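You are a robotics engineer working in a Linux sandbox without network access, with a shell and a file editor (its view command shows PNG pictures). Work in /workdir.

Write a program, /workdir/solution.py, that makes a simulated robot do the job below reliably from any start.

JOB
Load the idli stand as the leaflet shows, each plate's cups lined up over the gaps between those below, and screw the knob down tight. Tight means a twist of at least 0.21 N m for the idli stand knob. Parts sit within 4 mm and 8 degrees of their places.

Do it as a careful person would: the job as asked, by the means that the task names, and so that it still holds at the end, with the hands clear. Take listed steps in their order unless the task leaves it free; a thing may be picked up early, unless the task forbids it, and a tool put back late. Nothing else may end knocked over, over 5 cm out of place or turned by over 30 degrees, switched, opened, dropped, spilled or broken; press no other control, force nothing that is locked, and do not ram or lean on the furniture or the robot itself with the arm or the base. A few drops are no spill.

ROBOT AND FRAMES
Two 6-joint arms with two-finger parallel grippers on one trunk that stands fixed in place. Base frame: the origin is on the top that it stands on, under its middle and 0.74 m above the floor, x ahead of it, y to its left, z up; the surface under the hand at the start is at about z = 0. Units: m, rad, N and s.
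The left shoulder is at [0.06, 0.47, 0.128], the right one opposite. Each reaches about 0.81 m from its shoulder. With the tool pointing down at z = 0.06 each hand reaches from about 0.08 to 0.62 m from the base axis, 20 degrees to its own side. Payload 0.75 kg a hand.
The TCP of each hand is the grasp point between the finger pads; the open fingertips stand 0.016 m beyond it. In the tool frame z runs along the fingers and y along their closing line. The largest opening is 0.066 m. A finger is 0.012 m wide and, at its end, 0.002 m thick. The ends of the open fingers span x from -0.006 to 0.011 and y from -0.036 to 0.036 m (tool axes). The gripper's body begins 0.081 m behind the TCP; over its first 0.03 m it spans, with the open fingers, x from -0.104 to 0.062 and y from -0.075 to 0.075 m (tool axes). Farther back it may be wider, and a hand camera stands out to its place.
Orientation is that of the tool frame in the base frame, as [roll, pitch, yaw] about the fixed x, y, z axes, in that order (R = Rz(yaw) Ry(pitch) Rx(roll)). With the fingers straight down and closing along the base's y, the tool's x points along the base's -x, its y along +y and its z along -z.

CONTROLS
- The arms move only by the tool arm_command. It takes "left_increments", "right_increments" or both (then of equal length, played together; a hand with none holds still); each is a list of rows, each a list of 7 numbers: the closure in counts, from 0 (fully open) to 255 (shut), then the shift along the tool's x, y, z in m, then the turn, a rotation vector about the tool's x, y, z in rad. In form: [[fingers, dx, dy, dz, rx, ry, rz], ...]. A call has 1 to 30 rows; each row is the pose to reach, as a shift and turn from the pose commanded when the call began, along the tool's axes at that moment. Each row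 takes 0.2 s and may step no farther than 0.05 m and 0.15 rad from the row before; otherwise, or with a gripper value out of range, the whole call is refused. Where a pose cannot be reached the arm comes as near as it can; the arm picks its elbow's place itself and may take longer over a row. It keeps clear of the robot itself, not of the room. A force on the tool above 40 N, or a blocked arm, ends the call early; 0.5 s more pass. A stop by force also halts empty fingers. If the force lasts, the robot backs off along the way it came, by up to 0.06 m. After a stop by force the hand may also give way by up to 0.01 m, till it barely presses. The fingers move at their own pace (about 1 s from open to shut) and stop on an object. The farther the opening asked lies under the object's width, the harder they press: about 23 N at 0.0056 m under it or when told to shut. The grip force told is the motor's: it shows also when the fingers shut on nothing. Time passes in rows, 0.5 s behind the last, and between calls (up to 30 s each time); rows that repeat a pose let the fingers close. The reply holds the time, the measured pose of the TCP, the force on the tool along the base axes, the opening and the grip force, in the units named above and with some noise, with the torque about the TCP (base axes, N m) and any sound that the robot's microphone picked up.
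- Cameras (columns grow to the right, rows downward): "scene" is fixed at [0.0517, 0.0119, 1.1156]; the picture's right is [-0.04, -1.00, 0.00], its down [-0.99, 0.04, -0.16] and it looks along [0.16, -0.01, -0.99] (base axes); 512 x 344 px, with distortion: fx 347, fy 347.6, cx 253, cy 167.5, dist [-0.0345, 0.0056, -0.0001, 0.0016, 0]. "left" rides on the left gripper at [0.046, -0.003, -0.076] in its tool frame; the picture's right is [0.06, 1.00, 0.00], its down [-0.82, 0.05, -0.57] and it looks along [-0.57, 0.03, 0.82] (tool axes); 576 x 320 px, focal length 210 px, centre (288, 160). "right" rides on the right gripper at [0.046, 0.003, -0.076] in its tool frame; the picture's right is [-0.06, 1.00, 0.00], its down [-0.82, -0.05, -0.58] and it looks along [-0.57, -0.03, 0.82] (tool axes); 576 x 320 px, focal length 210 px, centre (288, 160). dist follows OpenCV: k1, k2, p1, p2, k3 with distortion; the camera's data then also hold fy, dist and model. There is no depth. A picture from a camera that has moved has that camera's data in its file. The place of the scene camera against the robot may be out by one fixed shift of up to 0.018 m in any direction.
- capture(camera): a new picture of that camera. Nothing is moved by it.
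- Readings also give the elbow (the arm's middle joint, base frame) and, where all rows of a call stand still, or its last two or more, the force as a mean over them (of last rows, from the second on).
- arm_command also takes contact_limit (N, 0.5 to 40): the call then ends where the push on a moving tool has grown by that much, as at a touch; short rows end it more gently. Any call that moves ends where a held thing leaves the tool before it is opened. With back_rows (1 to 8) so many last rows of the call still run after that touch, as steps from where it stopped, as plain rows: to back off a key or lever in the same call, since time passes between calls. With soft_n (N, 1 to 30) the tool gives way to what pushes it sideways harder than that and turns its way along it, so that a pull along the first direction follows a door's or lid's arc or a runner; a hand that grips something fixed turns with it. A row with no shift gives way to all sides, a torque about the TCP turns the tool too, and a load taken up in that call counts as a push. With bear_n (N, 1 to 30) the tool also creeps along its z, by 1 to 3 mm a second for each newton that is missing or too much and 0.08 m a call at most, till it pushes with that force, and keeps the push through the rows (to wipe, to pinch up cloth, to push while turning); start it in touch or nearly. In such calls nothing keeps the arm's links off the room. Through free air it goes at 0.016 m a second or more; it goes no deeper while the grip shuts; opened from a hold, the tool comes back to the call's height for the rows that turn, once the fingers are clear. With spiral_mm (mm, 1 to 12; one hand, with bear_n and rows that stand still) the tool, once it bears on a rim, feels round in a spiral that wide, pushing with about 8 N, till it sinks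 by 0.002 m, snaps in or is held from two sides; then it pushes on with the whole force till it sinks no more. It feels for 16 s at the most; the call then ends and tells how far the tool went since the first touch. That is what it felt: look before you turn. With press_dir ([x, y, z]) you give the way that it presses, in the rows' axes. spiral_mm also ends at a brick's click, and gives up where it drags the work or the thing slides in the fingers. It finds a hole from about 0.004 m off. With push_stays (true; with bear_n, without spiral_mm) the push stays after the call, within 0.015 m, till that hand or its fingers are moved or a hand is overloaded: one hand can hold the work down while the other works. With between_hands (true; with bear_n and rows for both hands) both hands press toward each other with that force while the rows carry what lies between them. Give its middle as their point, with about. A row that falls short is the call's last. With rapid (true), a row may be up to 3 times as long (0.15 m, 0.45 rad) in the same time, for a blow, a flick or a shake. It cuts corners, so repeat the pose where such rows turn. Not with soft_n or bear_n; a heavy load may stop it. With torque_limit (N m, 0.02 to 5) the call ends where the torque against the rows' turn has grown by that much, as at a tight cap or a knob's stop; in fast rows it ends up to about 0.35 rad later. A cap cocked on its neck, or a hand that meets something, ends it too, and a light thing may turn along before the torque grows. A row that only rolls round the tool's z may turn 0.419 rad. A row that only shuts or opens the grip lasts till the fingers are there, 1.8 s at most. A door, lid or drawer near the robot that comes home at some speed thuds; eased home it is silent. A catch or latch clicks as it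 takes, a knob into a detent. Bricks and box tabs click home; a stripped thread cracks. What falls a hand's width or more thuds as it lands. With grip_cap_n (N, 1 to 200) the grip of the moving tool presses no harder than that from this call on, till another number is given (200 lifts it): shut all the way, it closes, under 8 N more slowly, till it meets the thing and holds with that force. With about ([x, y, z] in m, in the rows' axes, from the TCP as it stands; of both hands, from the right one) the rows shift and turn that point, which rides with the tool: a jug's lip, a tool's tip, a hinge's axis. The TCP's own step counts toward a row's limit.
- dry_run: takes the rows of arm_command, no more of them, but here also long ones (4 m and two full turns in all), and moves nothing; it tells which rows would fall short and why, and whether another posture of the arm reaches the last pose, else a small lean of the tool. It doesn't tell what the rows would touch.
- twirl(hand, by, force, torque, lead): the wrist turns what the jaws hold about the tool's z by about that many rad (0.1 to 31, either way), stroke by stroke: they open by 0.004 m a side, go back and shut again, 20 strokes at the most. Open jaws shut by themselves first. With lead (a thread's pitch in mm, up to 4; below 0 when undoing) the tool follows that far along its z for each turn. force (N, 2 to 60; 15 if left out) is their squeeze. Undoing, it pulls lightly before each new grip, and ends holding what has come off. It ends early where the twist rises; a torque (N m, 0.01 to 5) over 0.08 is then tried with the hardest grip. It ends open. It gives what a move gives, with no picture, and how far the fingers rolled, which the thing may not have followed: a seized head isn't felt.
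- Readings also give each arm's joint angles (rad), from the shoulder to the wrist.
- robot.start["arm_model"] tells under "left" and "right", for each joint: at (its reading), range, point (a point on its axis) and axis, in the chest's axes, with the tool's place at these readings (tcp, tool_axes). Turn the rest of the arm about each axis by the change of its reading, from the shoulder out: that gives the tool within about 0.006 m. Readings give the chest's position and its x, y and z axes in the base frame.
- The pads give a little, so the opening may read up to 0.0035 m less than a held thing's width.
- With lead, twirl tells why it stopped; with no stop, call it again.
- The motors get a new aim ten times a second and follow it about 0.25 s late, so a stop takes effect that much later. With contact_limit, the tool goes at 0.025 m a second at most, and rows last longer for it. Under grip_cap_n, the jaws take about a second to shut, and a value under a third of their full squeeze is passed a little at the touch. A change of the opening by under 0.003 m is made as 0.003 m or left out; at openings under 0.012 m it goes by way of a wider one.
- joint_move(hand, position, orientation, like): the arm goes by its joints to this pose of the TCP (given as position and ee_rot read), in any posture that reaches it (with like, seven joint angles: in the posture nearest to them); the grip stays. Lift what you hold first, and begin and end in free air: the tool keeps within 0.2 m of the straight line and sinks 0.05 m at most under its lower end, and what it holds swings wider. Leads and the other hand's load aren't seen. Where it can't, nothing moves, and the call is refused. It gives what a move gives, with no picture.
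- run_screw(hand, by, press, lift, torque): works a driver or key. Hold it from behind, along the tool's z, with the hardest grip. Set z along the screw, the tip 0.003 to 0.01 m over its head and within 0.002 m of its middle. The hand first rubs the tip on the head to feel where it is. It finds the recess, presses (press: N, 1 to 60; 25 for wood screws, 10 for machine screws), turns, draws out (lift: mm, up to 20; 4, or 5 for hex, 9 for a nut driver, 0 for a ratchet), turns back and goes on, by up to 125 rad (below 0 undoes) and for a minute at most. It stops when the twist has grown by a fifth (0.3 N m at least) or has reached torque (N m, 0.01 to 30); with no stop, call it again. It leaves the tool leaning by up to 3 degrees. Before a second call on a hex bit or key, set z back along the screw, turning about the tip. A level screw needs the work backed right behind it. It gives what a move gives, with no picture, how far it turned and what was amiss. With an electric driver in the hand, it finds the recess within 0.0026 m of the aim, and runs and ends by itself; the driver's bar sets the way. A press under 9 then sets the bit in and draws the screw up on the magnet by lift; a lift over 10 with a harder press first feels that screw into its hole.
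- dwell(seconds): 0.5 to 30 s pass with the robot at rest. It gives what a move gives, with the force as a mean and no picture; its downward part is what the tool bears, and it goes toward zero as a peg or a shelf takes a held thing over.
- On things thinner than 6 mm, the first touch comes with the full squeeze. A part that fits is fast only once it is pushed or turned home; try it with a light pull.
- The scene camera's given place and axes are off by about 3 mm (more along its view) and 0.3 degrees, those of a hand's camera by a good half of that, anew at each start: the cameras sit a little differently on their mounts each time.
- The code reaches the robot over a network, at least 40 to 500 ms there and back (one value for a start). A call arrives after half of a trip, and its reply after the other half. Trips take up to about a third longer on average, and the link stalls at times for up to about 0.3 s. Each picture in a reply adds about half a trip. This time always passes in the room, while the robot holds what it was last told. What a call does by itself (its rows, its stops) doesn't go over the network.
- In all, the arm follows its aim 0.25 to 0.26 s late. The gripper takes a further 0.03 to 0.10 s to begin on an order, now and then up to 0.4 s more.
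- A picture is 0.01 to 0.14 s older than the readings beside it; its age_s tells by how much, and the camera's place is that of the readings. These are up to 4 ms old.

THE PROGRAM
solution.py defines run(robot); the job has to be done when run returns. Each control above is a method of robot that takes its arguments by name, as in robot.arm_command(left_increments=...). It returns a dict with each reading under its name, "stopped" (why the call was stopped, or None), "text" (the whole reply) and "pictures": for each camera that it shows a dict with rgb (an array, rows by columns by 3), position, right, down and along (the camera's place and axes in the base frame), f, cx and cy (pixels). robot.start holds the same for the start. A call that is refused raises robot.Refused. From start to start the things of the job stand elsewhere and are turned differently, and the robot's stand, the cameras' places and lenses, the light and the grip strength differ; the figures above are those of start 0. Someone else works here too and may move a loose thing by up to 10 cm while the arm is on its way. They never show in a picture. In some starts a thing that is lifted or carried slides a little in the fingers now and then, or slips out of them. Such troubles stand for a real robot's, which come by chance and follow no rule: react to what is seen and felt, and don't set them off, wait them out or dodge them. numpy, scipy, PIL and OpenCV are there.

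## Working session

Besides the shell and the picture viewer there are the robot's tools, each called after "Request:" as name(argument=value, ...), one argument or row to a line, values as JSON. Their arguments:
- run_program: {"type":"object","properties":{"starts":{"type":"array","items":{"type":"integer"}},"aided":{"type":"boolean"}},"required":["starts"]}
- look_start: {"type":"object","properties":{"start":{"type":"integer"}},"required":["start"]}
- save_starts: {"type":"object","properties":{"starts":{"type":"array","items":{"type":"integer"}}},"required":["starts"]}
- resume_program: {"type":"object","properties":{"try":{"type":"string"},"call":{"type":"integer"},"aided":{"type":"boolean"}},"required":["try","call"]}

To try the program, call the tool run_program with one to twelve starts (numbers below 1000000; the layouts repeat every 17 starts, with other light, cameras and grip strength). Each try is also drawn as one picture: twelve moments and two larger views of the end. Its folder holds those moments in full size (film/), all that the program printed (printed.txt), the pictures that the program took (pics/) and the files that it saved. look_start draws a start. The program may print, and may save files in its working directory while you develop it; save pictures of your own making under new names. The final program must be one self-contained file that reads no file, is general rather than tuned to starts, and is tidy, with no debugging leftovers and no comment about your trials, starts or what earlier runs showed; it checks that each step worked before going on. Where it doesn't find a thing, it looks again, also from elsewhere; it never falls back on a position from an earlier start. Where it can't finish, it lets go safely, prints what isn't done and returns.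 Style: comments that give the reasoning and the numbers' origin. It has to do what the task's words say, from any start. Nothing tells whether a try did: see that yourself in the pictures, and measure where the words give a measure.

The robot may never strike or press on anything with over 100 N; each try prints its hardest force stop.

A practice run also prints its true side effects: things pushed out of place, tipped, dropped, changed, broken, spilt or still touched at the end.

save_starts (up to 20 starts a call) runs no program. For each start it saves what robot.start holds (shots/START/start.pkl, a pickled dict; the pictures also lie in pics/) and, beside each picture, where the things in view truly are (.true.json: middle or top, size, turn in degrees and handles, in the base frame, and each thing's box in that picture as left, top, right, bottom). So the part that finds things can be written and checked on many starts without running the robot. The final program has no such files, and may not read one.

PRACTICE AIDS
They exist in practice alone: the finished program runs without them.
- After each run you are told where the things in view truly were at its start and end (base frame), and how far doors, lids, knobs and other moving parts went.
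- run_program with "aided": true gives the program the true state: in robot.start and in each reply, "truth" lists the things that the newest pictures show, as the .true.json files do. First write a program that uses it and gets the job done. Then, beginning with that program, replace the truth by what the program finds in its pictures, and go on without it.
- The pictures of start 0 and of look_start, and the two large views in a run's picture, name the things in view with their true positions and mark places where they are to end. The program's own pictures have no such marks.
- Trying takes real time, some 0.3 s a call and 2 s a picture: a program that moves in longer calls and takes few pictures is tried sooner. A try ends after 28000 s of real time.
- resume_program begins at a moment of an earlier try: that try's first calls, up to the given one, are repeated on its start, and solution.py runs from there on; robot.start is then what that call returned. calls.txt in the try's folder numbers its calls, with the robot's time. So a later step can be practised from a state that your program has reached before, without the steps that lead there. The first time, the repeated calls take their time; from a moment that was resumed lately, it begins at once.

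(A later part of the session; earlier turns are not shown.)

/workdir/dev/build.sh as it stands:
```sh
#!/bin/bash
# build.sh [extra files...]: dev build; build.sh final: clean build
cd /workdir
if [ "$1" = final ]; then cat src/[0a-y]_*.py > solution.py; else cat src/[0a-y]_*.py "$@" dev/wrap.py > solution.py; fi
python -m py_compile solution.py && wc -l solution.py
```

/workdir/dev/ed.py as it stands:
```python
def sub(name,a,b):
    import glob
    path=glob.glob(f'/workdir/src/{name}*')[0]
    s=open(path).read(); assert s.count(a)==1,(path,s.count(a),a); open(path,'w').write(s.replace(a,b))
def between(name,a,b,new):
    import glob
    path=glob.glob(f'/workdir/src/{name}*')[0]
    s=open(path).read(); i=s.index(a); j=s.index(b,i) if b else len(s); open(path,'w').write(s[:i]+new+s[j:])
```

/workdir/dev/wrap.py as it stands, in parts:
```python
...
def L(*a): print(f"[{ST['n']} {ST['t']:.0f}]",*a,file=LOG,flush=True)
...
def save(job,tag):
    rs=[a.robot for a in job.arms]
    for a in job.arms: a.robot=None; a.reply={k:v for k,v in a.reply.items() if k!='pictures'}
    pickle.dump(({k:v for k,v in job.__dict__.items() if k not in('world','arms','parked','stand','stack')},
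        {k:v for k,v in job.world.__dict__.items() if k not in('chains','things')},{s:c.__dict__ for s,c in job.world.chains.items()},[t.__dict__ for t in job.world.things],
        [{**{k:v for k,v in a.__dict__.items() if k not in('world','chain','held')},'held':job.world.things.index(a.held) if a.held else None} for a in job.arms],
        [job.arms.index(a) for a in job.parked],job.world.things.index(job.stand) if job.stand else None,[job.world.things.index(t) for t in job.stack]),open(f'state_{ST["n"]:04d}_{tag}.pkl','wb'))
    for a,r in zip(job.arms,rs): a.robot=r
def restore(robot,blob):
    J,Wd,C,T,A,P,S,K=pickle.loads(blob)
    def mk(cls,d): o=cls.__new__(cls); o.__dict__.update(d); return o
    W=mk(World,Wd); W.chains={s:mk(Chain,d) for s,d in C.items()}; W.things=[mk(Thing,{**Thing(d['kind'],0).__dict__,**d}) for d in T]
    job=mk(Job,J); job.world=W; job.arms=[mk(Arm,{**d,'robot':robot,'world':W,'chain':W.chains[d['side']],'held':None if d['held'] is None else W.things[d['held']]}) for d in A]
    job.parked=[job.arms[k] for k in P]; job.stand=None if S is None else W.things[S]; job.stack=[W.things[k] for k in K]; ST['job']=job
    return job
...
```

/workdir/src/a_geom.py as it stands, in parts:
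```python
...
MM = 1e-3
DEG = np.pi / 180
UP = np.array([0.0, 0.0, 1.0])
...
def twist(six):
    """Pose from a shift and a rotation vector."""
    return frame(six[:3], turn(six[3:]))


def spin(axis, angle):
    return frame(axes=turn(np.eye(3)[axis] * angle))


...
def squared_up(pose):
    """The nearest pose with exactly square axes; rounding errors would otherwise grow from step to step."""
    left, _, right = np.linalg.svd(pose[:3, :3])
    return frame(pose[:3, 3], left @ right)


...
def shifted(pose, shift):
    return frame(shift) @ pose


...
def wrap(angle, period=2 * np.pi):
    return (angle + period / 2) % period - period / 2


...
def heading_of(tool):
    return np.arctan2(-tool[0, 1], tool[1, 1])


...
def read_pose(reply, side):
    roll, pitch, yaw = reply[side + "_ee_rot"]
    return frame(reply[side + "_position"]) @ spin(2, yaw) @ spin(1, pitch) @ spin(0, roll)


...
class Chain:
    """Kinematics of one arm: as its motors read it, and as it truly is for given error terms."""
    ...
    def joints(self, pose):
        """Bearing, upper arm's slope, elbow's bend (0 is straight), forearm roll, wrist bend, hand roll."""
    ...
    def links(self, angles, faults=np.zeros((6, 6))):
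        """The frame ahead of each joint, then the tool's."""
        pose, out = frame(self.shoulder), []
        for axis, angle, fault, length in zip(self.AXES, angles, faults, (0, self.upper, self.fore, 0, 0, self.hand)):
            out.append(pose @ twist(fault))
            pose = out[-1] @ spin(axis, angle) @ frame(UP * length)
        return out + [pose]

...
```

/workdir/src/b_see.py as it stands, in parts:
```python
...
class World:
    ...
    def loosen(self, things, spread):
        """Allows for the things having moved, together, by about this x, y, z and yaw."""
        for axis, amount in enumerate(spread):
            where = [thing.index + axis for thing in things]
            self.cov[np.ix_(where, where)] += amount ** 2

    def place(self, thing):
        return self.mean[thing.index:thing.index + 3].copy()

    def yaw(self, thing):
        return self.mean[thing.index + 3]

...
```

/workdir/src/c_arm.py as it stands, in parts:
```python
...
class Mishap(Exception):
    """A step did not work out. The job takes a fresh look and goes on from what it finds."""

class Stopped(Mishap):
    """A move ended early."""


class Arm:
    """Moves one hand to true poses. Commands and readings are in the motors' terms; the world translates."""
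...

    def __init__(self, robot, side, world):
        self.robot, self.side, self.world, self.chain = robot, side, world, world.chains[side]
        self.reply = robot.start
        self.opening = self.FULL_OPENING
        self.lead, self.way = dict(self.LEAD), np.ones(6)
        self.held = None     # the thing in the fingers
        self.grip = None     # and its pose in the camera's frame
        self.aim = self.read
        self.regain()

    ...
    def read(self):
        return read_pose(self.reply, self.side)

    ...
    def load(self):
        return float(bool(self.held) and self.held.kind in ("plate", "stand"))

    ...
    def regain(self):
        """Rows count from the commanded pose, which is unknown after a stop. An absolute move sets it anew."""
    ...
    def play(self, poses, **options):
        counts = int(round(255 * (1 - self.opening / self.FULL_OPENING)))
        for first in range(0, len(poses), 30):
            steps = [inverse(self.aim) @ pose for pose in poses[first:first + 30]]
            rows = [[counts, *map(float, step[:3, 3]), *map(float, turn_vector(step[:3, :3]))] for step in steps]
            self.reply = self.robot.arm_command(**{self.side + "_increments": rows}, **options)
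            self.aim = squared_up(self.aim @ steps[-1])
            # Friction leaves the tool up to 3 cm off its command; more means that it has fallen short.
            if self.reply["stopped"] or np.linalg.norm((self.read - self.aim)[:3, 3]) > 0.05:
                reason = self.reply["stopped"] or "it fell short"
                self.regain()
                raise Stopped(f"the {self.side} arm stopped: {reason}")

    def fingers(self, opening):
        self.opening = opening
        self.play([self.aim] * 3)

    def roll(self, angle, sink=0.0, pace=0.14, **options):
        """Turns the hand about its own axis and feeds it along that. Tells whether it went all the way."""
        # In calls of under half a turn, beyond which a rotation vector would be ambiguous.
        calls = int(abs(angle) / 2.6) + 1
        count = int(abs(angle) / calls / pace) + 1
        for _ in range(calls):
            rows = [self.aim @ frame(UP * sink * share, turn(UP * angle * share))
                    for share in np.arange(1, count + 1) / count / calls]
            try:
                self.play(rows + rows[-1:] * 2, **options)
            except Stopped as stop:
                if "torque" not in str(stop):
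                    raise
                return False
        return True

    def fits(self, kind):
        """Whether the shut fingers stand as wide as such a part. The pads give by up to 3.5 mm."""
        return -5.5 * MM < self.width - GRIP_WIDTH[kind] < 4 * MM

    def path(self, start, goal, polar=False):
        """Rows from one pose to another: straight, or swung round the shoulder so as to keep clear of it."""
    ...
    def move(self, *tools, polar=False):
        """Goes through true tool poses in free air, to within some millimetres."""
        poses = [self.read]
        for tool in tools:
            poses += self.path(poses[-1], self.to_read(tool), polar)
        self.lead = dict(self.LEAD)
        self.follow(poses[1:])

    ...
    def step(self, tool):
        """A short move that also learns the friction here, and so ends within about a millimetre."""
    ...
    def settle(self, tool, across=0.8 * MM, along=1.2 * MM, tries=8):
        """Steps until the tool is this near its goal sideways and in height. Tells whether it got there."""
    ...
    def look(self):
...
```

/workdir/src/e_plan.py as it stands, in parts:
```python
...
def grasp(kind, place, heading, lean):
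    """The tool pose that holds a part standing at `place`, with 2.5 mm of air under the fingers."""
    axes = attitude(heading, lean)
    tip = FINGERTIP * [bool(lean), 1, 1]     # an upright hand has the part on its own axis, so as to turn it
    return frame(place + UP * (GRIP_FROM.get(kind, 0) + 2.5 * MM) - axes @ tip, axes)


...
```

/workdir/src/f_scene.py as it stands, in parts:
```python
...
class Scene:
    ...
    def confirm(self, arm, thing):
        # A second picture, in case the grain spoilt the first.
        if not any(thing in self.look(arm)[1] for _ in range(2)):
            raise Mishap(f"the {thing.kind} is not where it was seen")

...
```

```bash
cd /workdir && grep -v "fingers\|  step" runs/018_start5/trace.txt | cut -c1-230 | tail -75; ls runs/018_start5/*.pkl
```

```text
[27 812] KNOB [245.46  33.9  154.27] rod [245.54  33.96   0.  ] yaw -49.2488629643731
[34 828]  roll 4.80 True [246.3  35.5 175.1] [ 0.4 -3.9  0.2] T 0.09 w 0.0294 q5 -2.395 aim 2.403 st [0.247, 0.032] y-98 | pl 0.017 y-6 | pl 0.049 y-51 | pl 0.081 y174 | pl 0.113 y-141 | co 0.14 y118 | kn 0.153 y-92
[36 830]  look l dtool [ 0.01 -0.    0.02] seen pl*67(0.9) kn*66(1.2) missed 
[38 835]  roll -4.80 True [246.8  35.1 177.4] [  6.7 -17.3   6. ] T -0.04 w 0.0502 q5 2.402 aim -2.400 st [0.247, 0.032] y-98 | pl 0.017 y-6 | pl 0.049 y-51 | pl 0.081 y174 | pl 0.113 y-141 | co 0.14 y118 | kn 0.153 y-92
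[39 835]  look l dtool [0.01 0.01 0.01] seen pl*70 kn*48 missed 
[39 835] KNOB [244.88  34.76 153.36] rod [244.96  34.83   0.  ] yaw -50.58211394418547
[46 851]  roll 4.80 True [250.7  33.9 175.5] [ 2.   4.  -0.6] T 0.07 w 0.0294 q5 -2.393 aim 2.398 st [0.25, 0.031] y-101 | pl 0.017 y-9 | pl 0.049 y-55 | pl 0.081 y171 | pl 0.113 y-144 | co 0.14 y115 | kn 0.152 y-3
[48 852]  look l dtool [0.01 0.01 0.01] seen pl*68(3.1) kn*45(3.2) missed 
[50 857]  roll -4.80 True [245.5  33.3 173.6] [ 1.3 -3.6  3.9] T -0.03 w 0.0506 q5 2.396 aim -2.400 st [0.25, 0.031] y-101 | pl 0.017 y-9 | pl 0.049 y-55 | pl 0.081 y171 | pl 0.113 y-144 | co 0.14 y115 | kn 0.152 y-3
[51 857]  look l dtool [-0.01  0.   -0.01] seen pl*69 kn*56 missed 
[51 857] KNOB [247.85  34.09 152.38] rod [247.93  34.15   0.  ] yaw -53.74332282211904
[58 874]  roll 4.80 True [249.2  34.8 175.1] [ 6.  -8.3 -0.4] T 0.05 w 0.0294 q5 -2.405 aim 2.409 st [0.249, 0.032] y-103 | pl 0.017 y-11 | pl 0.049 y-56 | pl 0.081 y169 | pl 0.113 y-146 | co 0.14 y113 | kn 0.152 y87
[60 876]  look l dtool [0.01 0.   0.01] seen pl*69(1.1) kn*63(1.3) missed 
[62 881]  roll -4.81 True [246.6  34.  176.1] [ 1.6 -3.7 -1.9] T -0.03 w 0.0506 q5 2.402 aim -2.400 st [0.249, 0.032] y-103 | pl 0.017 y-11 | pl 0.049 y-56 | pl 0.081 y169 | pl 0.113 y-146 | co 0.14 y113 | kn 0.152 y87
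[63 881]  look l dtool [-0.02  0.   -0.01] seen pl*71 kn*48 missed 
[63 881] KNOB [246.9   34.63 151.5 ] rod [246.97  34.69   0.  ] yaw -55.39186812372315
[71 899]  roll 4.80 True [244.6  37.3 173.7] [  4.5 -10.    0.6] T 0.02 w 0.0294 q5 -2.396 aim 2.405 st [0.247, 0.034] y-107 | pl 0.017 y-15 | pl 0.049 y-60 | pl 0.081 y165 | pl 0.113 y-150 | co 0.14 y109 | kn 0.151 y178
[73 901]  look l dtool [ 0.   -0.    0.01] seen pl*66(2.4) kn*58(2.5) missed 
[75 906]  roll -4.80 True [246.4  37.2 174.4] [ 2.9 -6.8 -1.6] T -0.04 w 0.0506 q5 2.402 aim -2.400 st [0.247, 0.034] y-107 | pl 0.017 y-15 | pl 0.049 y-60 | pl 0.081 y165 | pl 0.113 y-150 | co 0.14 y109 | kn 0.151 y178
[76 906]  look l dtool [ 0.    0.02 -0.02] seen pl*70 kn*53 missed 
[76 906] KNOB [245.4   36.87 150.65] rod [245.46  36.92   0.  ] yaw -59.73209586212493
[84 924]  roll 4.80 True [245.7  38.2 172. ] [  3.7 -10.1   0.3] T 0.01 w 0.0294 q5 -2.396 aim 2.404 st [0.247, 0.035] y-108 | pl 0.017 y-15 | pl 0.049 y-61 | pl 0.081 y164 | pl 0.113 y-151 | co 0.14 y109 | kn 0.15 y-93
[86 925]  look l dtool [ 0.   -0.    0.01] seen pl*72 kn*63(0.9) missed 
[88 930]  roll -4.80 True [245.5  39.4 173.7] [-1.2  3.  -5.8] T -0.01 w 0.0506 q5 2.4 aim -2.400 st [0.247, 0.035] y-108 | pl 0.017 y-15 | pl 0.049 y-61 | pl 0.081 y164 | pl 0.113 y-151 | co 0.14 y109 | kn 0.15 y-93
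[89 930]  look l dtool [ 0.    0.01 -0.  ] seen pl*72 kn*53 missed 
[89 930] KNOB [244.85  37.23 149.77] rod [244.91  37.28   0.  ] yaw -60.222211185069156
[94 937]  roll 0.12 True [245.   37.2 172.4] [  5.5 -12.6  -0.2] T 0.01 w 0.0301 q5 2.286 aim -2.285 st [0.247, 0.035] y-108 | pl 0.017 y-15 | pl 0.049 y-61 | pl 0.081 y164 | pl 0.113 y-151 | co 0.14 y109 | kn 0.15 y-100
[95 939]  roll 0.12 True [244.8  37.3 172.4] [  6.4 -13.8   0. ] T 0.07 w 0.0301 q5 2.171 aim -2.165 st [0.247, 0.035] y-108 | pl 0.017 y-15 | pl 0.049 y-61 | pl 0.081 y164 | pl 0.113 y-151 | co 0.14 y109 | kn 0.15 y-106
[96 940]  roll 0.12 True [244.7  37.4 172.4] [ 0.8  1.5 -3.8] T 0.08 w 0.0301 q5 2.053 aim -2.045 st [0.247, 0.035] y-108 | pl 0.017 y-15 | pl 0.049 y-61 | pl 0.081 y164 | pl 0.113 y-151 | co 0.14 y109 | kn 0.15 y-113
[97 941]  roll 0.12 True [244.5  37.6 172.1] [  5.  -10.8   0.1] T 0.08 w 0.0301 q5 1.934 aim -1.925 st [0.247, 0.035] y-108 | pl 0.017 y-15 | pl 0.049 y-61 | pl 0.081 y164 | pl 0.113 y-151 | co 0.14 y109 | kn 0.15 y-120
[98 942]  roll 0.12 True [244.4  37.7 172.1] [-0.8  2.3 -4.7] T 0.07 w 0.0298 q5 1.81 aim -1.805 st [0.247, 0.035] y-108 | pl 0.017 y-15 | pl 0.049 y-61 | pl 0.081 y164 | pl 0.113 y-151 | co 0.14 y109 | kn 0.15 y-127
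[99 944]  roll 0.12 True [244.4  37.8 172.1] [-1.   2.9 -4.9] T 0.06 w 0.0298 q5 1.693 aim -1.685 st [0.247, 0.035] y-108 | pl 0.017 y-15 | pl 0.049 y-61 | pl 0.081 y164 | pl 0.113 y-151 | co 0.14 y109 | kn 0.15 y-133
[100 945]  roll 0.12 True [244.3  38.  172.1] [-0.2  1.2 -4.8] T 0.1 w 0.0298 q5 1.571 aim -1.565 st [0.247, 0.035] y-108 | pl 0.017 y-16 | pl 0.049 y-61 | pl 0.081 y164 | pl 0.113 y-151 | co 0.14 y109 | kn 0.15 y-140
[101 946]  roll 0.12 True [244.3  38.1 172.1] [ 4.6 -8.8 -0.4] T 0.06 w 0.0298 q5 1.457 aim -1.445 st [0.247, 0.035] y-108 | pl 0.017 y-16 | pl 0.049 y-61 | pl 0.081 y164 | pl 0.113 y-151 | co 0.14 y109 | kn 0.15 y-147
[102 947]  roll 0.12 True [244.1  38.3 172.3] [  5.7 -14.7   1. ] T 0.04 w 0.0298 q5 1.332 aim -1.325 st [0.247, 0.035] y-108 | pl 0.017 y-16 | pl 0.049 y-61 | pl 0.081 y164 | pl 0.113 y-151 | co 0.14 y109 | kn 0.149 y-154
[103 949]  roll 0.12 True [244.1  38.4 172.3] [ 0.7 -0.1 -0.7] T 0.09 w 0.0298 q5 1.211 aim -1.205 st [0.247, 0.035] y-108 | pl 0.017 y-16 | pl 0.049 y-61 | pl 0.081 y164 | pl 0.113 y-151 | co 0.14 y109 | kn 0.149 y-160
[104 950]  roll 0.12 True [244.2  38.6 172.3] [-0.7  5.3 -4.5] T 0.04 w 0.0298 q5 1.094 aim -1.085 st [0.247, 0.035] y-108 | pl 0.017 y-16 | pl 0.049 y-61 | pl 0.081 y164 | pl 0.113 y-151 | co 0.14 y109 | kn 0.149 y-167
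[105 951]  roll 0.12 True [244.3  38.7 172.3] [ 3.9 -6.5  0.2] T 0.01 w 0.0298 q5 0.969 aim -0.965 st [0.247, 0.035] y-108 | pl 0.017 y-16 | pl 0.049 y-61 | pl 0.081 y164 | pl 0.113 y-151 | co 0.14 y109 | kn 0.149 y-174
[106 952]  roll 0.12 True [244.3  38.8 172.1] [ 2.6 -5.1 -0.8] T 0.06 w 0.0298 q5 0.852 aim -0.845 st [0.247, 0.035] y-108 | pl 0.017 y-16 | pl 0.049 y-61 | pl 0.081 y164 | pl 0.113 y-151 | co 0.14 y109 | kn 0.149 y180
[107 954]  roll 0.12 True [244.4  38.9 172. ] [ 3.8 -6.1 -0.5] T 0.1 w 0.0298 q5 0.73 aim -0.725 st [0.247, 0.035] y-108 | pl 0.017 y-16 | pl 0.049 y-61 | pl 0.081 y164 | pl 0.113 y-151 | co 0.14 y109 | kn 0.149 y173
[108 955]  roll 0.12 True [244.5  39.  172. ] [ 4.5 -7.1 -0.8] T 0.03 w 0.0298 q5 0.613 aim -0.605 st [0.247, 0.035] y-108 | pl 0.017 y-16 | pl 0.049 y-61 | pl 0.081 y164 | pl 0.113 y-151 | co 0.14 y109 | kn 0.149 y166
[109 956]  roll 0.12 True [244.7  39.2 172. ] [ 0.4 -0.5 -0.4] T 0.04 w 0.0298 q5 0.487 aim -0.485 st [0.247, 0.035] y-108 | pl 0.017 y-16 | pl 0.049 y-61 | pl 0.081 y164 | pl 0.113 y-151 | co 0.14 y109 | kn 0.149 y159
[110 957]  roll 0.12 True [244.8  39.3 172. ] [-0.1 -0.1 -2. ] T 0.04 w 0.0298 q5 0.367 aim -0.365 st [0.247, 0.034] y-108 | pl 0.017 y-16 | pl 0.049 y-61 | pl 0.081 y164 | pl 0.113 y-151 | co 0.14 y109 | kn 0.149 y152
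[111 959]  roll 0.12 True [245.   39.6 172.1] [ 3.9 -6.9  0. ] T 0.06 w 0.0294 q5 0.251 aim -0.245 st [0.247, 0.034] y-108 | pl 0.017 y-16 | pl 0.049 y-61 | pl 0.081 y164 | pl 0.113 y-151 | co 0.14 y109 | kn 0.149 y146
[112 960]  roll 0.12 True [245.1  39.7 172.1] [ 4.  -6.5  0. ] T 0.02 w 0.0294 q5 0.126 aim -0.125 st [0.247, 0.034] y-108 | pl 0.017 y-16 | pl 0.049 y-61 | pl 0.081 y164 | pl 0.113 y-151 | co 0.14 y109 | kn 0.149 y139
[113 961]  roll 0.12 True [245.3  39.7 172.1] [ 0.2  1.1 -3. ] T 0.07 w 0.0294 q5 0.009 aim -0.005 st [0.247, 0.034] y-108 | pl 0.017 y-16 | pl 0.049 y-61 | pl 0.081 y164 | pl 0.113 y-151 | co 0.14 y109 | kn 0.149 y132
[114 962]  roll 0.12 True [245.5  39.8 172.1] [ 1.2  1.8 -3.5] T 0.06 w 0.0294 q5 -0.11 aim 0.115 st [0.247, 0.034] y-108 | pl 0.017 y-16 | pl 0.049 y-61 | pl 0.081 y164 | pl 0.113 y-151 | co 0.14 y109 | kn 0.149 y126
[115 964]  roll 0.12 True [245.8  39.6 171.9] [ 0.9  0.9 -2.4] T 0.03 w 0.0294 q5 -0.234 aim 0.235 st [0.247, 0.034] y-108 | pl 0.017 y-16 | pl 0.049 y-61 | pl 0.081 y164 | pl 0.113 y-151 | co 0.14 y109 | kn 0.149 y119
[116 965]  roll 0.12 True [245.4  39.6 172. ] [-0.4  2.9 -1.8] T 0.09 w 0.0294 q5 -0.356 aim 0.355 st [0.246, 0.034] y-108 | pl 0.017 y-16 | pl 0.049 y-62 | pl 0.081 y163 | pl 0.113 y-151 | co 0.14 y108 | kn 0.149 y112
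[117 966]  roll 0.12 True [245.5  39.5 172. ] [ 3.5 -3.7  0.5] T 0.03 w 0.0294 q5 -0.469 aim 0.475 st [0.246, 0.034] y-108 | pl 0.017 y-16 | pl 0.049 y-62 | pl 0.081 y163 | pl 0.113 y-151 | co 0.14 y108 | kn 0.149 y106
[118 967]  roll 0.12 True [245.6  39.5 172. ] [ 3.4 -4.6 -0.1] T 0.08 w 0.0294 q5 -0.592 aim 0.595 st [0.246, 0.034] y-108 | pl 0.017 y-16 | pl 0.049 y-62 | pl 0.081 y163 | pl 0.113 y-151 | co 0.14 y108 | kn 0.149 y99
[119 969]  roll 0.12 True [245.8  39.4 171.9] [ 3.6 -4.   0.3] T 0.05 w 0.0294 q5 -0.712 aim 0.715 st [0.246, 0.034] y-108 | pl 0.017 y-16 | pl 0.049 y-62 | pl 0.081 y163 | pl 0.113 y-151 | co 0.14 y108 | kn 0.149 y92
[120 970]  roll 0.12 True [244.9  40.  171.8] [ -5.6  16.1 -13.5] T 0.06 w 0.0294 q5 -0.826 aim 0.835 st [0.245, 0.035] y-110 | pl 0.017 y-18 | pl 0.049 y-63 | pl 0.081 y162 | pl 0.113 y-153 | co 0.14 y107 | kn 0.149 y86
[121 971]  roll 0.12 True [245.   39.9 171.8] [ 3.6 -4.1 -0.5] T 0.05 w 0.0294 q5 -0.946 aim 0.955 st [0.245, 0.035] y-110 | pl 0.017 y-18 | pl 0.049 y-63 | pl 0.081 y162 | pl 0.113 y-153 | co 0.14 y107 | kn 0.149 y79
[122 972]  roll 0.12 True [245.1  39.7 171.8] [ 0.9  1.7 -2.7] T 0.05 w 0.0294 q5 -1.07 aim 1.075 st [0.245, 0.035] y-110 | pl 0.017 y-18 | pl 0.049 y-63 | pl 0.081 y162 | pl 0.113 y-153 | co 0.14 y107 | kn 0.149 y72
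[123 974]  roll 0.12 True [245.2  39.6 171.8] [ 0.2  2.3 -2.9] T 0.06 w 0.0294 q5 -1.192 aim 1.195 st [0.245, 0.035] y-110 | pl 0.017 y-18 | pl 0.049 y-63 | pl 0.081 y162 | pl 0.113 y-153 | co 0.14 y107 | kn 0.149 y65
[124 975]  roll 0.12 True [245.1  39.5 171.8] [ 0.2  1.7 -2.8] T 0.1 w 0.0294 q5 -1.312 aim 1.315 st [0.245, 0.035] y-110 | pl 0.017 y-18 | pl 0.049 y-63 | pl 0.081 y162 | pl 0.113 y-153 | co 0.14 y106 | kn 0.149 y58
[125 976]  roll 0.12 True [245.1  39.3 171.8] [  6.4 -12.2   0.4] T -0.01 w 0.0294 q5 -1.433 aim 1.435 st [0.245, 0.035] y-110 | pl 0.017 y-18 | pl 0.049 y-63 | pl 0.081 y162 | pl 0.113 y-153 | co 0.14 y106 | kn 0.149 y51
[126 977]  roll 0.12 True [245.2  39.1 171.7] [  6.7 -12.1  -1.3] T 0.05 w 0.0294 q5 -1.552 aim 1.555 st [0.245, 0.035] y-110 | pl 0.017 y-18 | pl 0.049 y-63 | pl 0.081 y162 | pl 0.113 y-153 | co 0.14 y106 | kn 0.149 y44
[127 978]  roll 0.12 True [244.9  39.  171.7] [ 3.4 -5.5  0.8] T 0.1 w 0.0294 q5 -1.672 aim 1.675 st [0.245, 0.035] y-110 | pl 0.017 y-18 | pl 0.049 y-64 | pl 0.081 y161 | pl 0.113 y-154 | co 0.14 y105 | kn 0.149 y38
[128 980]  roll 0.12 True [244.7  38.9 171.8] [ 3.7 -7.2  0.5] T 0.12 w 0.0294 q5 -1.791 aim 1.795 st [0.244, 0.035] y-111 | pl 0.017 y-19 | pl 0.049 y-64 | pl 0.081 y161 | pl 0.113 y-154 | co 0.14 y105 | kn 0.149 y31
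[129 981]  roll 0.12 True [244.5  38.8 171.8] [ 3.5 -6.1  0.2] T 0.06 w 0.0294 q5 -1.909 aim 1.915 st [0.244, 0.035] y-111 | pl 0.017 y-19 | pl 0.049 y-64 | pl 0.081 y161 | pl 0.113 y-154 | co 0.14 y105 | kn 0.149 y24
[130 982]  roll 0.12 True [244.4  38.7 171.8] [-3.7  9.2 -9.7] T 0.13 w 0.0294 q5 -2.023 aim 2.035 st [0.244, 0.035] y-111 | pl 0.017 y-19 | pl 0.049 y-65 | pl 0.081 y160 | pl 0.113 y-154 | co 0.14 y105 | kn 0.149 y18
[131 984]  roll 0.12 True [244.2  38.6 171.8] [ -2.7   9.7 -10. ] T 0.15 w 0.0294 q5 -2.145 aim 2.155 st [0.244, 0.035] y-111 | pl 0.017 y-19 | pl 0.049 y-65 | pl 0.081 y160 | pl 0.113 y-155 | co 0.14 y104 | kn 0.149 y11
[132 985]  roll 0.12 True [243.9  38.4 171.8] [ 0.4 -1.1 -1.4] T 0.09 w 0.0294 q5 -2.271 aim 2.275 st [0.244, 0.035] y-111 | pl 0.017 y-20 | pl 0.049 y-65 | pl 0.081 y160 | pl 0.113 y-155 | co 0.14 y104 | kn 0.149 y4
[133 986]  roll 0.12 True [243.7  38.4 171.8] [ 0.8 -0.4  0. ] T 0.13 w 0.0294 q5 -2.389 aim 2.395 st [0.244, 0.036] y-112 | pl 0.017 y-20 | pl 0.049 y-66 | pl 0.081 y159 | pl 0.113 y-156 | co 0.14 y104 | kn 0.149 y-3
[134 987]  roll 0.12 True [243.6  38.3 171.8] [-0.8  3.5 -4.4] T 0.16 w 0.0294 q5 -2.503 aim 2.515 st [0.244, 0.036] y-112 | pl 0.017 y-20 | pl 0.049 y-66 | pl 0.081 y159 | pl 0.113 y-156 | co 0.14 y103 | kn 0.149 y-9
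[135 988]  roll 0.12 True [243.5  38.2 171.8] [ 1.9 -3.9 -0.4] T 0.18 w 0.0294 q5 -2.623 aim 2.635 st [0.244, 0.036] y-112 | pl 0.017 y-20 | pl 0.049 y-66 | pl 0.081 y159 | pl 0.113 y-156 | co 0.14 y103 | kn 0.149 y-16
[136 990]  roll 0.12 True [243.4  38.2 171.6] [ 2.3 -4.5  0.3] T 0.19 w 0.0294 q5 -2.738 aim 2.755 st [0.244, 0.036] y-112 | pl 0.017 y-20 | pl 0.049 y-66 | pl 0.081 y159 | pl 0.113 y-156 | co 0.14 y103 | kn 0.149 y-23
[137 991]  roll 0.12 True [243.2  38.1 171.7] [ 2.6 -4.5  0.9] T 0.22 w 0.0294 q5 -2.857 aim 2.875 st [0.244, 0.036] y-112 | pl 0.017 y-20 | pl 0.049 y-66 | pl 0.081 y159 | pl 0.113 y-156 | co 0.14 y103 | kn 0.149 y-29
[138 992]  roll 0.12 True [242.8  38.7 171.9] [ -5.1  11.2 -10. ] T 0.11 w 0.0294 q5 -2.986 aim 2.995 st [0.243, 0.036] y-115 | pl 0.017 y-23 | pl 0.049 y-69 | pl 0.081 y156 | pl 0.113 y-159 | co 0.14 y100 | kn 0.149 y-36
[140 994]  look l dtool [-0. -0.  0.] seen pl*52(3.2) kn*48(3.2) missed 
[140 994] KNOB [241.86  38.33 149.53] rod [241.93  38.39   0.  ] yaw -69.09154531787365
[141 996]  move l [243.45  37.78 202.31] miss [-0.26  0.91  0.56] q [-1.17  0.59  0.91 -0.    1.62  2.99] 
[141 996] END real 269 cpu 2
runs/018_start5/rec.pkl
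runs/018_start5/state_0010_stroke.pkl
runs/018_start5/state_0020_stroke.pkl
runs/018_start5/state_0032_stroke.pkl
runs/018_start5/state_0044_stroke.pkl
runs/018_start5/state_0056_stroke.pkl
runs/018_start5/state_0069_stroke.pkl
runs/018_start5/state_0082_stroke.pkl
runs/018_start5/state_0093_stroke.pkl
```

```bash
cd /workdir && cat > dev/x2.py <<'EOF'

def run(robot):
    job=restore(robot,open('/workdir/runs/018_start5/state_0044_stroke.pkl','rb').read())
    arm=job.arms[0]; s=arm.side; W=job.world; knob=job.stack[-1]
    for st in range(12):
        ok=True
        for k in range(2):
            ok=ok and arm.roll(2.4,0,torque_limit=0.12,bear_n=6)
        arm.fingers(0.05); arm.regain()
        W.loosen([job.stand]+job.stack,[1.5*MM,1.5*MM,0,.03]); W.loosen([knob],[0,0,1*MM,0])
        job.look(arm)
        arm.step(shifted(arm.tool,UP*2*MM))
        arm.roll(-2.4-arm.chain.joints(arm.aim)[5],0,.4)
        job.look(arm); L('KNOB',W.place(knob)*1e3,'rod',job.rod*1e3,'yaw',W.yaw(job.marker)/DEG)
        tool=grasp('knob',job.rod+UP*W.place(knob)[2],heading_of(arm.tool),0)
        arm.step(shifted(tool,UP*2.5*MM)); arm.settle(tool,.8*MM,1.5*MM,tries=4)
        arm.fingers(0); save(job,'stroke')
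        if not ok: break
    for k in range(14):
        arm.roll(0.3,0,.05,bear_n=12)
    arm.fingers(0.05); arm.regain()
    arm.move(shifted(arm.tool,UP*.03))
EOF
dev/build.sh dev/x2.py
```

```text
1466 solution.py
```

Request:
resume_program(
  try="runs/018_start5",
  call=548,
  aided=true,
)

```text
start 5: the program ran to its end; ended at 1023 s after 97 calls; force stops 0; side effects: none; picture: runs/019_start5/film.png
truly, at the start (base frame, m): idli stand middle [0.248, 0.034, 0.081], turned -93.0 degrees; plate spacer middle [0.37, 0.045, 0.009], turned -161.0 degrees; filled idli plate middle [0.358, 0.27, 0.014], turned -98.0 degrees; plate spacer middle [0.144, 0.05, 0.009], turned -139.0 degrees; filled idli plate middle [0.34, -0.154, 0.014], turned -104.0 degrees; plate spacer middle [0.405, 0.12, 0.009], turned -44.0 degrees; filled idli plate middle [0.189, 0.308, 0.014], turned -95.0 degrees; plate spacer middle [0.109, -0.25, 0.009], turned 115.0 degrees; filled idli plate middle [0.234, -0.321, 0.014], turned -93.0 degrees; locking collar middle [0.122, 0.156, 0.005], turned -118.0 degrees; idli stand knob middle [0.141, -0.018, 0.013], turned -73.0 degrees; idli stand leaflet middle [0.568, 0.015, 0.133], turned -89.0 degrees
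truly, at the end (base frame, m): idli stand middle [0.236, 0.029, 0.081], turned -121.0 degrees; filled idli plate middle [0.235, 0.028, 0.062], turned -75.0 degrees; filled idli plate middle [0.235, 0.029, 0.03], turned -29.0 degrees; filled idli plate middle [0.236, 0.028, 0.094], turned 149.0 degrees; filled idli plate middle [0.236, 0.028, 0.126], turned -166.0 degrees; locking collar middle [0.237, 0.029, 0.144], turned 92.0 degrees; idli stand knob middle [0.236, 0.029, 0.162], turned -118.0 degrees; idli stand leaflet middle [0.568, 0.015, 0.133], turned -89.0 degrees
calls 97 t 1023.1 level 10
```

```bash
cd /workdir && grep -v "  step\| look" runs/019_start5/trace.txt | cut -c1-240 | sed 's/| pl 0.049[^|]*| pl 0.081[^|]*//' | tail -75
```

```text
[1 846]  roll 2.40 True [247.2  36.6 174.7] [-5.7 17.3  2. ] T 0.05 w 0.0294 q5 0.01 aim -0.002 st [0.249, 0.031] y-100 | pl 0.017 y-8 | pl 0.113 y-143 | co 0.14 y116 | kn 0.153 y136
[2 851]  roll 2.40 True [248.6  34.8 172.6] [ 3.9 -1.2 19.3] T 0.03 w 0.0291 q5 -2.386 aim 2.398 st [0.249, 0.031] y-100 | pl 0.017 y-8 | pl 0.113 y-143 | co 0.14 y116 | kn 0.152 y0
[3 852]  fingers l 0.050 w 50.2 f 0.1
[8 860]  roll -4.80 True [245.7  30.5 157.7] [-0.8  2.8  1.3] T -0.04 w 0.0502 q5 2.395 aim -2.400 st [0.249, 0.031] y-100 | pl 0.017 y-8 | pl 0.113 y-143 | co 0.14 y116 | kn 0.152 y0
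[9 860] KNOB [246.8   34.21 152.58] rod [246.86  34.28   0.  ] yaw -52.297867629272695
[15 868]  fingers l 0.000 w 29.4 f 23.9
[16 875]  roll 2.40 True [247.4  36.  173.9] [ 2.4 -2.9 12.9] T 0.02 w 0.0294 q5 -0.007 aim 0.013 st [0.249, 0.031] y-100 | pl 0.017 y-8 | pl 0.113 y-143 | co 0.14 y116 | kn 0.152 y-134
[17 880]  roll 2.40 True [248.5  34.9 172.2] [-5.1 15.6  0.4] T 0.07 w 0.0294 q5 -2.405 aim 2.413 st [0.249, 0.031] y-100 | pl 0.017 y-8 | pl 0.113 y-143 | co 0.14 y116 | kn 0.152 y89
[18 882]  fingers l 0.050 w 50.2 f 0.0
[23 889]  roll -4.80 True [247.7  34.4 177.9] [ 0.  -0.7 -5.8] T 0.0 w 0.0502 q5 2.393 aim -2.400 st [0.249, 0.031] y-100 | pl 0.017 y-8 | pl 0.113 y-143 | co 0.14 y116 | kn 0.152 y89
[24 889] KNOB [246.9   33.93 151.5 ] rod [246.95  34.01   0.  ] yaw -52.71341014765127
[27 894]  fingers l 0.000 w 29.4 f 24.3
[28 899]  roll 2.40 True [247.9  35.6 170.8] [-4.3 12.6  5.6] T 0.11 w 0.0291 q5 -0.002 aim 0.006 st [0.25, 0.031] y-101 | pl 0.017 y-9 | pl 0.113 y-144 | co 0.14 y115 | kn 0.151 y-44
[29 904]  roll 2.40 True [249.1  34.4 169.1] [-3.2  9.3  4.8] T 0.08 w 0.0291 q5 -2.4 aim 2.406 st [0.25, 0.031] y-101 | pl 0.017 y-9 | pl 0.113 y-144 | co 0.14 y115 | kn 0.151 y180
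[30 906]  fingers l 0.050 w 50.2 f 0.1
[35 913]  roll -4.81 True [246.8  31.3 159.3] [-0.4  3.   2.1] T -0.05 w 0.0502 q5 2.4 aim -2.400 st [0.25, 0.031] y-101 | pl 0.017 y-9 | pl 0.113 y-144 | co 0.14 y115 | kn 0.151 y180
[36 913] KNOB [247.72  33.51 150.69] rod [247.77  33.58   0.  ] yaw -53.24865469956497
[39 917]  fingers l 0.000 w 29.4 f 24.1
[40 924]  roll 2.40 True [248.3  35.6 172.4] [-2.8  6.2  3.4] T 0.06 w 0.0294 q5 0.005 aim 0.003 st [0.25, 0.031] y-101 | pl 0.017 y-9 | pl 0.113 y-144 | co 0.14 y115 | kn 0.15 y46
[41 928]  roll 2.40 True [249.3  34.3 170.3] [ 2.6 -5.7 21.5] T 0.03 w 0.0294 q5 -2.403 aim 2.403 st [0.25, 0.031] y-101 | pl 0.017 y-9 | pl 0.113 y-144 | co 0.14 y115 | kn 0.15 y-91
[42 931]  fingers l 0.050 w 50.2 f 0.0
[47 938]  roll -4.80 True [250.1  34.8 175. ] [ 1.8 -8.1 -1.3] T -0.05 w 0.0502 q5 2.391 aim -2.400 st [0.25, 0.031] y-101 | pl 0.017 y-9 | pl 0.113 y-144 | co 0.14 y115 | kn 0.15 y-91
[48 938] KNOB [247.71  33.31 149.73] rod [247.75  33.38   0.  ] yaw -53.391515609045655
[53 945]  fingers l 0.000 w 29.8 f 24.0
[54 953]  roll 2.40 True [247.9  34.8 172.8] [ 1.  -2.9 16.2] T 0.04 w 0.0294 q5 0.007 aim -0.002 st [0.249, 0.03] y-102 | pl 0.017 y-9 | pl 0.113 y-144 | co 0.14 y115 | kn 0.149 y135
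[55 958]  roll 2.40 True [248.6  33.9 170.9] [ 0.8  0.9 12.2] T 0.14 w 0.0294 q5 -2.386 aim 2.398 st [0.25, 0.03] y-102 | pl 0.017 y-10 | pl 0.113 y-145 | co 0.14 y114 | kn 0.149 y-1
[56 959]  fingers l 0.050 w 50.6 f 0.0
[61 966]  roll -4.79 True [247.7  32.  169. ] [  6.2 -14.2   1.3] T -0.02 w 0.0506 q5 2.395 aim -2.400 st [0.25, 0.03] y-102 | pl 0.017 y-10 | pl 0.113 y-145 | co 0.14 y114 | kn 0.149 y-1
[62 966] KNOB [247.51  32.87 148.76] rod [247.55  32.94   0.  ] yaw -54.646787507266005
[68 974]  fingers l 0.000 w 29.4 f 24.1
[69 976] TEXT arm_command ['stopped in row 3 (left hand): the torque grew by the amount asked; the commanded pose is now the measured one']
[70 976] MISHAP the left arm stopped: stopped in row 3 (left hand): the torque grew by the amount asked; the commanded pose is now the measured one
[70 976]  roll 2.40 False [246.5  31.4 173.1] [-0.2  2.3  7.6] T 0.04 w 0.0294 q5 2.126 aim -2.124 st [0.25, 0.03] y-102 | pl 0.017 y-10 | pl 0.113 y-145 | co 0.14 y114 | kn 0.149 y-16
[71 978]  fingers l 0.050 w 49.6 f 0.2
[75 982]  roll -0.27 True [244.5  31.6 174.5] [ 3.4 -8.9 -1.4] T 0.0 w 0.0496 q5 2.389 aim -2.400 st [0.25, 0.03] y-102 | pl 0.017 y-10 | pl 0.113 y-145 | co 0.14 y114 | kn 0.149 y-16
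[76 982] KNOB [247.48  32.8  148.49] rod [247.52  32.87   0.  ] yaw -54.604484040610565
[80 988]  fingers l 0.000 w 31.4 f 23.9
[81 990]  roll 0.30 True [247.   32.5 169.1] [  4.1 -10.9  17.8] T 0.07 w 0.0304 q5 2.086 aim -2.081 st [0.25, 0.03] y-102 | pl 0.017 y-10 | pl 0.113 y-145 | co 0.14 y114 | kn 0.149 y-24
[82 992]  roll 0.30 True [246.1  32.3 166.6] [ 2.8 -9.2 20.5] T 0.17 w 0.0291 q5 1.796 aim -1.781 st [0.25, 0.03] y-102 | pl 0.017 y-10 | pl 0.113 y-145 | co 0.14 y114 | kn 0.149 y-28
[83 994]  roll 0.30 True [246.   32.7 165.2] [-1.  -4.7 19.1] T 0.23 w 0.0288 q5 1.496 aim -1.481 st [0.25, 0.03] y-102 | pl 0.017 y-10 | pl 0.112 y-146 | co 0.14 y113 | kn 0.149 y-43
[84 997]  roll 0.30 True [245.8  33.5 165. ] [-2.   1.2 18.6] T 0.25 w 0.0288 q5 1.199 aim -1.181 st [0.25, 0.03] y-103 | pl 0.017 y-11 | pl 0.112 y-147 | co 0.14 y112 | kn 0.149 y-59
[85 999]  roll 0.30 True [247.1  34.3 160.9] [-3.1  4.9 16.7] T 0.26 w 0.0282 q5 0.895 aim -0.881 st [0.252, 0.03] y-104 | pl 0.017 y-12 | pl 0.049 y-58 | pl 0.08 y167 | pl 0.112 y-148 | co 0.14 y110 | kn 0.149 y-70
[86 1001]  roll 0.30 True [248.8  34.8 160.5] [-1.7  3.6 19.5] T 0.44 w 0.0285 q5 0.606 aim -0.581 st [0.254, 0.029] y-106 | pl 0.017 y-14 | pl 0.049 y-60 | pl 0.08 y165 | pl 0.112 y-151 | co 0.14 y108 | kn 0.148 y-84
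[87 1003]  roll 0.30 True [250.7  35.7 159.8] [ 1.2 -1.  24.6] T 0.29 w 0.0285 q5 0.302 aim -0.281 st [0.256, 0.027] y-110 | pl 0.017 y-18 | pl 0.049 y-64 | pl 0.08 y161 | pl 0.112 y-154 | co 0.14 y104 | kn 0.148 y-92
[88 1006]  roll 0.30 True [254.3  37.5 157.5] [-0.3  5.4 19.9] T 0.17 w 0.0262 q5 -0.002 aim 0.019 st [0.259, 0.025] y-112 | pl 0.017 y-21 | pl 0.049 y-66 | pl 0.08 y158 | pl 0.112 y-157 | co 0.14 y101 | kn 0.149 y-96
[89 1008]  roll 0.30 True [257.   36.2 153.1] [ 4.8 -1.7 23.9] T 0.33 w 0.0253 q5 -0.3 aim 0.319 st [0.26, 0.024] y-114 | pl 0.017 y-22 | pl 0.049 y-68 | pl 0.08 y157 | pl 0.112 y-158 | co 0.14 y100 | kn 0.148 y-98
[90 1010]  roll 0.30 True [260.   36.4 153. ] [ 5.4  3.4 19.8] T 0.41 w 0.0259 q5 -0.592 aim 0.619 st [0.26, 0.022] y-115 | pl 0.017 y-23 | pl 0.112 y-160 | co 0.14 y99 | kn 0.148 y-111
[91 1012]  roll 0.30 True [264.7  36.5 149.9] [11.1 -3.8 20.9] T 0.3 w 0.0243 q5 -0.897 aim 0.919 st [0.259, 0.02] y-117 | pl 0.017 y-25 | pl 0.113 y-162 | co 0.14 y96 | kn 0.149 y-114
[92 1015]  roll 0.30 True [263.3  32.4 149.6] [ 8.4 -3.8 17.2] T 0.39 w 0.0234 q5 -1.189 aim 1.219 st [0.252, 0.017] y-124 | pl 0.017 y-32 | pl 0.113 y-169 | co 0.14 y90 | kn 0.149 y-121
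[93 1017]  roll 0.30 True [264.1  32.  149.4] [ 9.5 -2.3 15.8] T 0.2 w 0.0189 q5 -1.504 aim 1.519 st [0.245, 0.019] y-125 | pl 0.017 y-33 | pl 0.113 y-170 | co 0.14 y89 | kn 0.149 y-122
[94 1019]  roll 0.30 True [263.   30.4 149.5] [ 11.7 -11.8  19.9] T 0.35 w 0.0144 q5 -1.794 aim 1.819 st [0.238, 0.022] y-125 | pl 0.017 y-33 | pl 0.113 y-170 | co 0.14 y88 | kn 0.149 y-122
[95 1021]  fingers l 0.050 w 48.6 f 0.1
[97 1023]  move l [257.53  30.09 175.64] miss [-0.12 -1.31 -3.42] q [-1.16  0.58  1.03 -0.    1.43  1.82] 
[97 1023] END real 187 cpu 1
```

```bash
cd /workdir && cat > dev/kp2.py <<'EOF'
import pickle,sys,glob
exec(''.join(open(f).read() for f in sorted(glob.glob('/workdir/src/[a-c]_*.py'))))
np.set_printoptions(precision=3,suppress=True,linewidth=200)
R=pickle.load(open('runs/015_start5/rec.pkl','rb')); st=R[0][2]
ch={s:Chain(st,s) for s in('left','right')}; aim={}; D=[]
for name,kw,o in R[1:]:
    if isinstance(o,str): continue
    if name=='joint_move':
        s=kw['hand']; aim[s]=read_pose({s+'_position':kw['position'],s+'_ee_rot':kw['orientation']},s)
    if name=='arm_command':
        s='left' if 'left_increments' in kw else 'right'
        aim[s]=squared_up(aim[s]@twist(np.array(kw[s+'_increments'][-1][1:])))
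        rd=read_pose(o,s); q=ch[s].joints(rd); Lk=ch[s].links(q)
        Fv=np.array(o[s+'_contact_force']); T=np.array(o[s+'_ft_torque'])
        tau=[l[:3,a]@(T+np.cross(rd[:3,3]-l[:3,3],Fv)) for l,a in zip(Lk,Chain.AXES)]
        grav=[np.cross(l[:3,a],rd[:3,3]-.1*rd[:3,2]-l[:3,3])[2] for l,a in zip(Lk,Chain.AXES)]
        D.append([wrap(ch[s].joints(aim[s])-q),tau,grav,[np.sin(q[1])]*6,[o[s+'_finger_force']>5]*6])
D=np.array(D,float)
for j in range(6):
    X=np.c_[D[:,1,j],D[:,2,j],D[:,3,j],np.ones(len(D))]; y=D[:,0,j]
    c=np.linalg.lstsq(X,y,rcond=None)[0]; r=y-X@c
    X2=np.c_[y,X[:,1:]]; c2=np.linalg.lstsq(X2,D[:,1,j],rcond=None)[0]
    print(j,'kp',-1/c[0],-c2[0],'coef',c,'rms %.4f'%r.std(),'tau pct',np.percentile(D[:,1,j],[2,15,50,85,98]),'dq pct',np.percentile(y,[2,15,50,85,98]))
EOF
python dev/kp2.py
```

```text
0 kp 447.42337829572443 60.383399069186616 coef [-0.002 -0.    -0.002  0.001] rms 0.0032 tau pct [-1.203 -0.479  0.039  0.525  1.151] dq pct [-0.006 -0.003  0.     0.005  0.008]
1 kp 204.51894756854773 113.68373023269261 coef [-0.005  0.053  0.009  0.005] rms 0.0095 tau pct [-3.129 -2.506 -1.281  2.229  4.412] dq pct [-0.043 -0.033 -0.004  0.001  0.006]
2 kp 510.37322629788997 294.0426850812638 coef [-0.002  0.015  0.002 -0.002] rms 0.0044 tau pct [-4.533 -2.823 -1.645  2.787  5.539] dq pct [-0.019 -0.013 -0.004  0.002  0.006]
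3 kp 3473.8051580620177 1.2067567380303459 coef [-0.     0.104  0.001 -0.001] rms 0.0048 tau pct [-0.589 -0.292  0.039  0.35   0.634] dq pct [-0.011 -0.006  0.     0.006  0.011]
4 kp -2893.1581190442853 -22.003324326802296 coef [ 0.     0.073 -0.004  0.001] rms 0.0051 tau pct [-3.002 -1.205 -0.178  0.598  3.164] dq pct [-0.014 -0.008 -0.002  0.004  0.009]
5 kp -212.8613960580201 -0.31357428310341584 coef [ 0.005  0.    -0.002  0.001] rms 0.0059 tau pct [-0.09  -0.052 -0.008  0.053  0.087] dq pct [-0.011 -0.005  0.001  0.006  0.014]
```

```bash
cd /workdir && python - <<'EOF'
exec(open('dev/ed.py').read())
between('c_','    def roll(self','    def fits(self','''    def roll(self, angle, pace=0.2, **options):
        """Turns the last joint alone, by `pace` a row."""
        # In calls of under half a turn, beyond which a rotation vector would be ambiguous.
        calls = int(abs(angle) / 2.6) + 1
        count = int(abs(angle) / calls / pace) + 1
        for _ in range(calls):
            rows = [self.aim @ spin(2, angle * share) for share in np.arange(1, count + 1) / count / calls]
            self.play(rows + rows[-1:] * 3, **options)

    def press(self, newtons):
        """Adds this much downward push. Done joint by joint, since a lower pose would also push sideways."""
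        angles = self.chain.joints(self.aim)
        links = self.chain.links(angles)
        for j, stiffness in self.STIFFNESS.items():
            angles[j] += newtons * np.linalg.norm((links[6] - links[j])[:2, 3]) / stiffness
        self.play(self.path(self.aim, self.chain.links(angles)[6]))

''')
sub('c_','''
    def __init__(self, robot, side, world):''','''    STIFFNESS = {1: 160, 2: 350}                             # of shoulder and elbow, N m a radian

    def __init__(self, robot, side, world):''')
sub('c_','''class Stopped(Mishap):
    """A move ended early."""


''','')
sub('c_','raise Stopped(','raise Mishap(')
EOF
cat > dev/x2.py <<'EOF'

def run(robot):
    job=restore(robot,open('/workdir/runs/018_start5/state_0044_stroke.pkl','rb').read())
    arm=job.arms[0]; s=arm.side; W=job.world; knob=job.stack[-1]
    done=False
    for st in range(12):
        if W.place(knob)[2]>.1508:
            arm.press(5); arm.roll(4.8); arm.press(-5)
        else:
            arm.press(7)
            for k in range(8):
                arm.roll(.3,.1)
                T=arm.reply[s+'_ft_torque'][2]
                if T>.15: 
                    W.loosen([job.stand]+job.stack,[1*MM,1*MM,0,.05]); job.look(arm); L('yaw',W.yaw(job.marker)/DEG)
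                if T>.45 or W.yaw(job.marker)/DEG<-85: done=True; break
            arm.press(-7)
        arm.fingers(0.05)
        W.loosen([job.stand]+job.stack,[1.5*MM,1.5*MM,0,.03]); W.loosen([knob],[0,0,1*MM,0])
        job.look(arm)
        if done: break
        arm.roll(-2.4-arm.chain.joints(arm.aim)[5],.4)
        job.look(arm); L('KNOB',W.place(knob)*1e3,'rod',job.rod*1e3,'yaw',W.yaw(job.marker)/DEG)
        tool=grasp('knob',job.rod+UP*W.place(knob)[2],heading_of(arm.tool),0)
        arm.step(shifted(tool,UP*3*MM)); arm.settle(tool,.8*MM,1.5*MM,tries=4)
        arm.fingers(0); save(job,'stroke')
    arm.move(shifted(arm.tool,UP*.03))
EOF
dev/build.sh dev/x2.py
```

```text
1469 solution.py
```

Request:
resume_program(
  try="runs/018_start5",
  call=548,
  aided=true,
)

```text
start 5: the program ran to its end; ended at 1122 s after 195 calls; force stops 0; side effects: id knob is still touched; picture: runs/020_start5/film.png
truly, at the start (base frame, m): idli stand middle [0.248, 0.034, 0.081], turned -93.0 degrees; plate spacer middle [0.37, 0.045, 0.009], turned -161.0 degrees; filled idli plate middle [0.358, 0.27, 0.014], turned -98.0 degrees; plate spacer middle [0.144, 0.05, 0.009], turned -139.0 degrees; filled idli plate middle [0.34, -0.154, 0.014], turned -104.0 degrees; plate spacer middle [0.405, 0.12, 0.009], turned -44.0 degrees; filled idli plate middle [0.189, 0.308, 0.014], turned -95.0 degrees; plate spacer middle [0.109, -0.25, 0.009], turned 115.0 degrees; filled idli plate middle [0.234, -0.321, 0.014], turned -93.0 degrees; locking collar middle [0.122, 0.156, 0.005], turned -118.0 degrees; idli stand knob middle [0.141, -0.018, 0.013], turned -73.0 degrees; idli stand leaflet middle [0.568, 0.015, 0.133], turned -89.0 degrees
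truly, at the end (base frame, m): idli stand middle [0.283, 0.031, 0.081], turned -138.0 degrees; filled idli plate middle [0.282, 0.031, 0.062], turned -93.0 degrees; filled idli plate middle [0.282, 0.031, 0.03], turned -47.0 degrees; filled idli plate middle [0.282, 0.03, 0.094], turned 132.0 degrees; filled idli plate middle [0.283, 0.03, 0.126], turned 176.0 degrees; locking collar middle [0.284, 0.031, 0.144], turned 75.0 degrees; idli stand knob middle [0.283, 0.031, 0.162], turned -94.0 degrees; idli stand leaflet middle [0.568, 0.015, 0.133], turned -89.0 degrees
*options)
    ~~~~~~~~~^^^^^^^^^^^^^^^^^^^^^^^^^^^^^^^^^
  File "solution.py", line 578, in play
    raise Mishap(f"the {self.side} arm stopped: {reason}")
<run_path>.Mishap: the left arm stopped: stopped in row 6 (left hand): the held thing left the tool; the commanded pose is now the measured one

calls 195 t 1122.0 level 10
```

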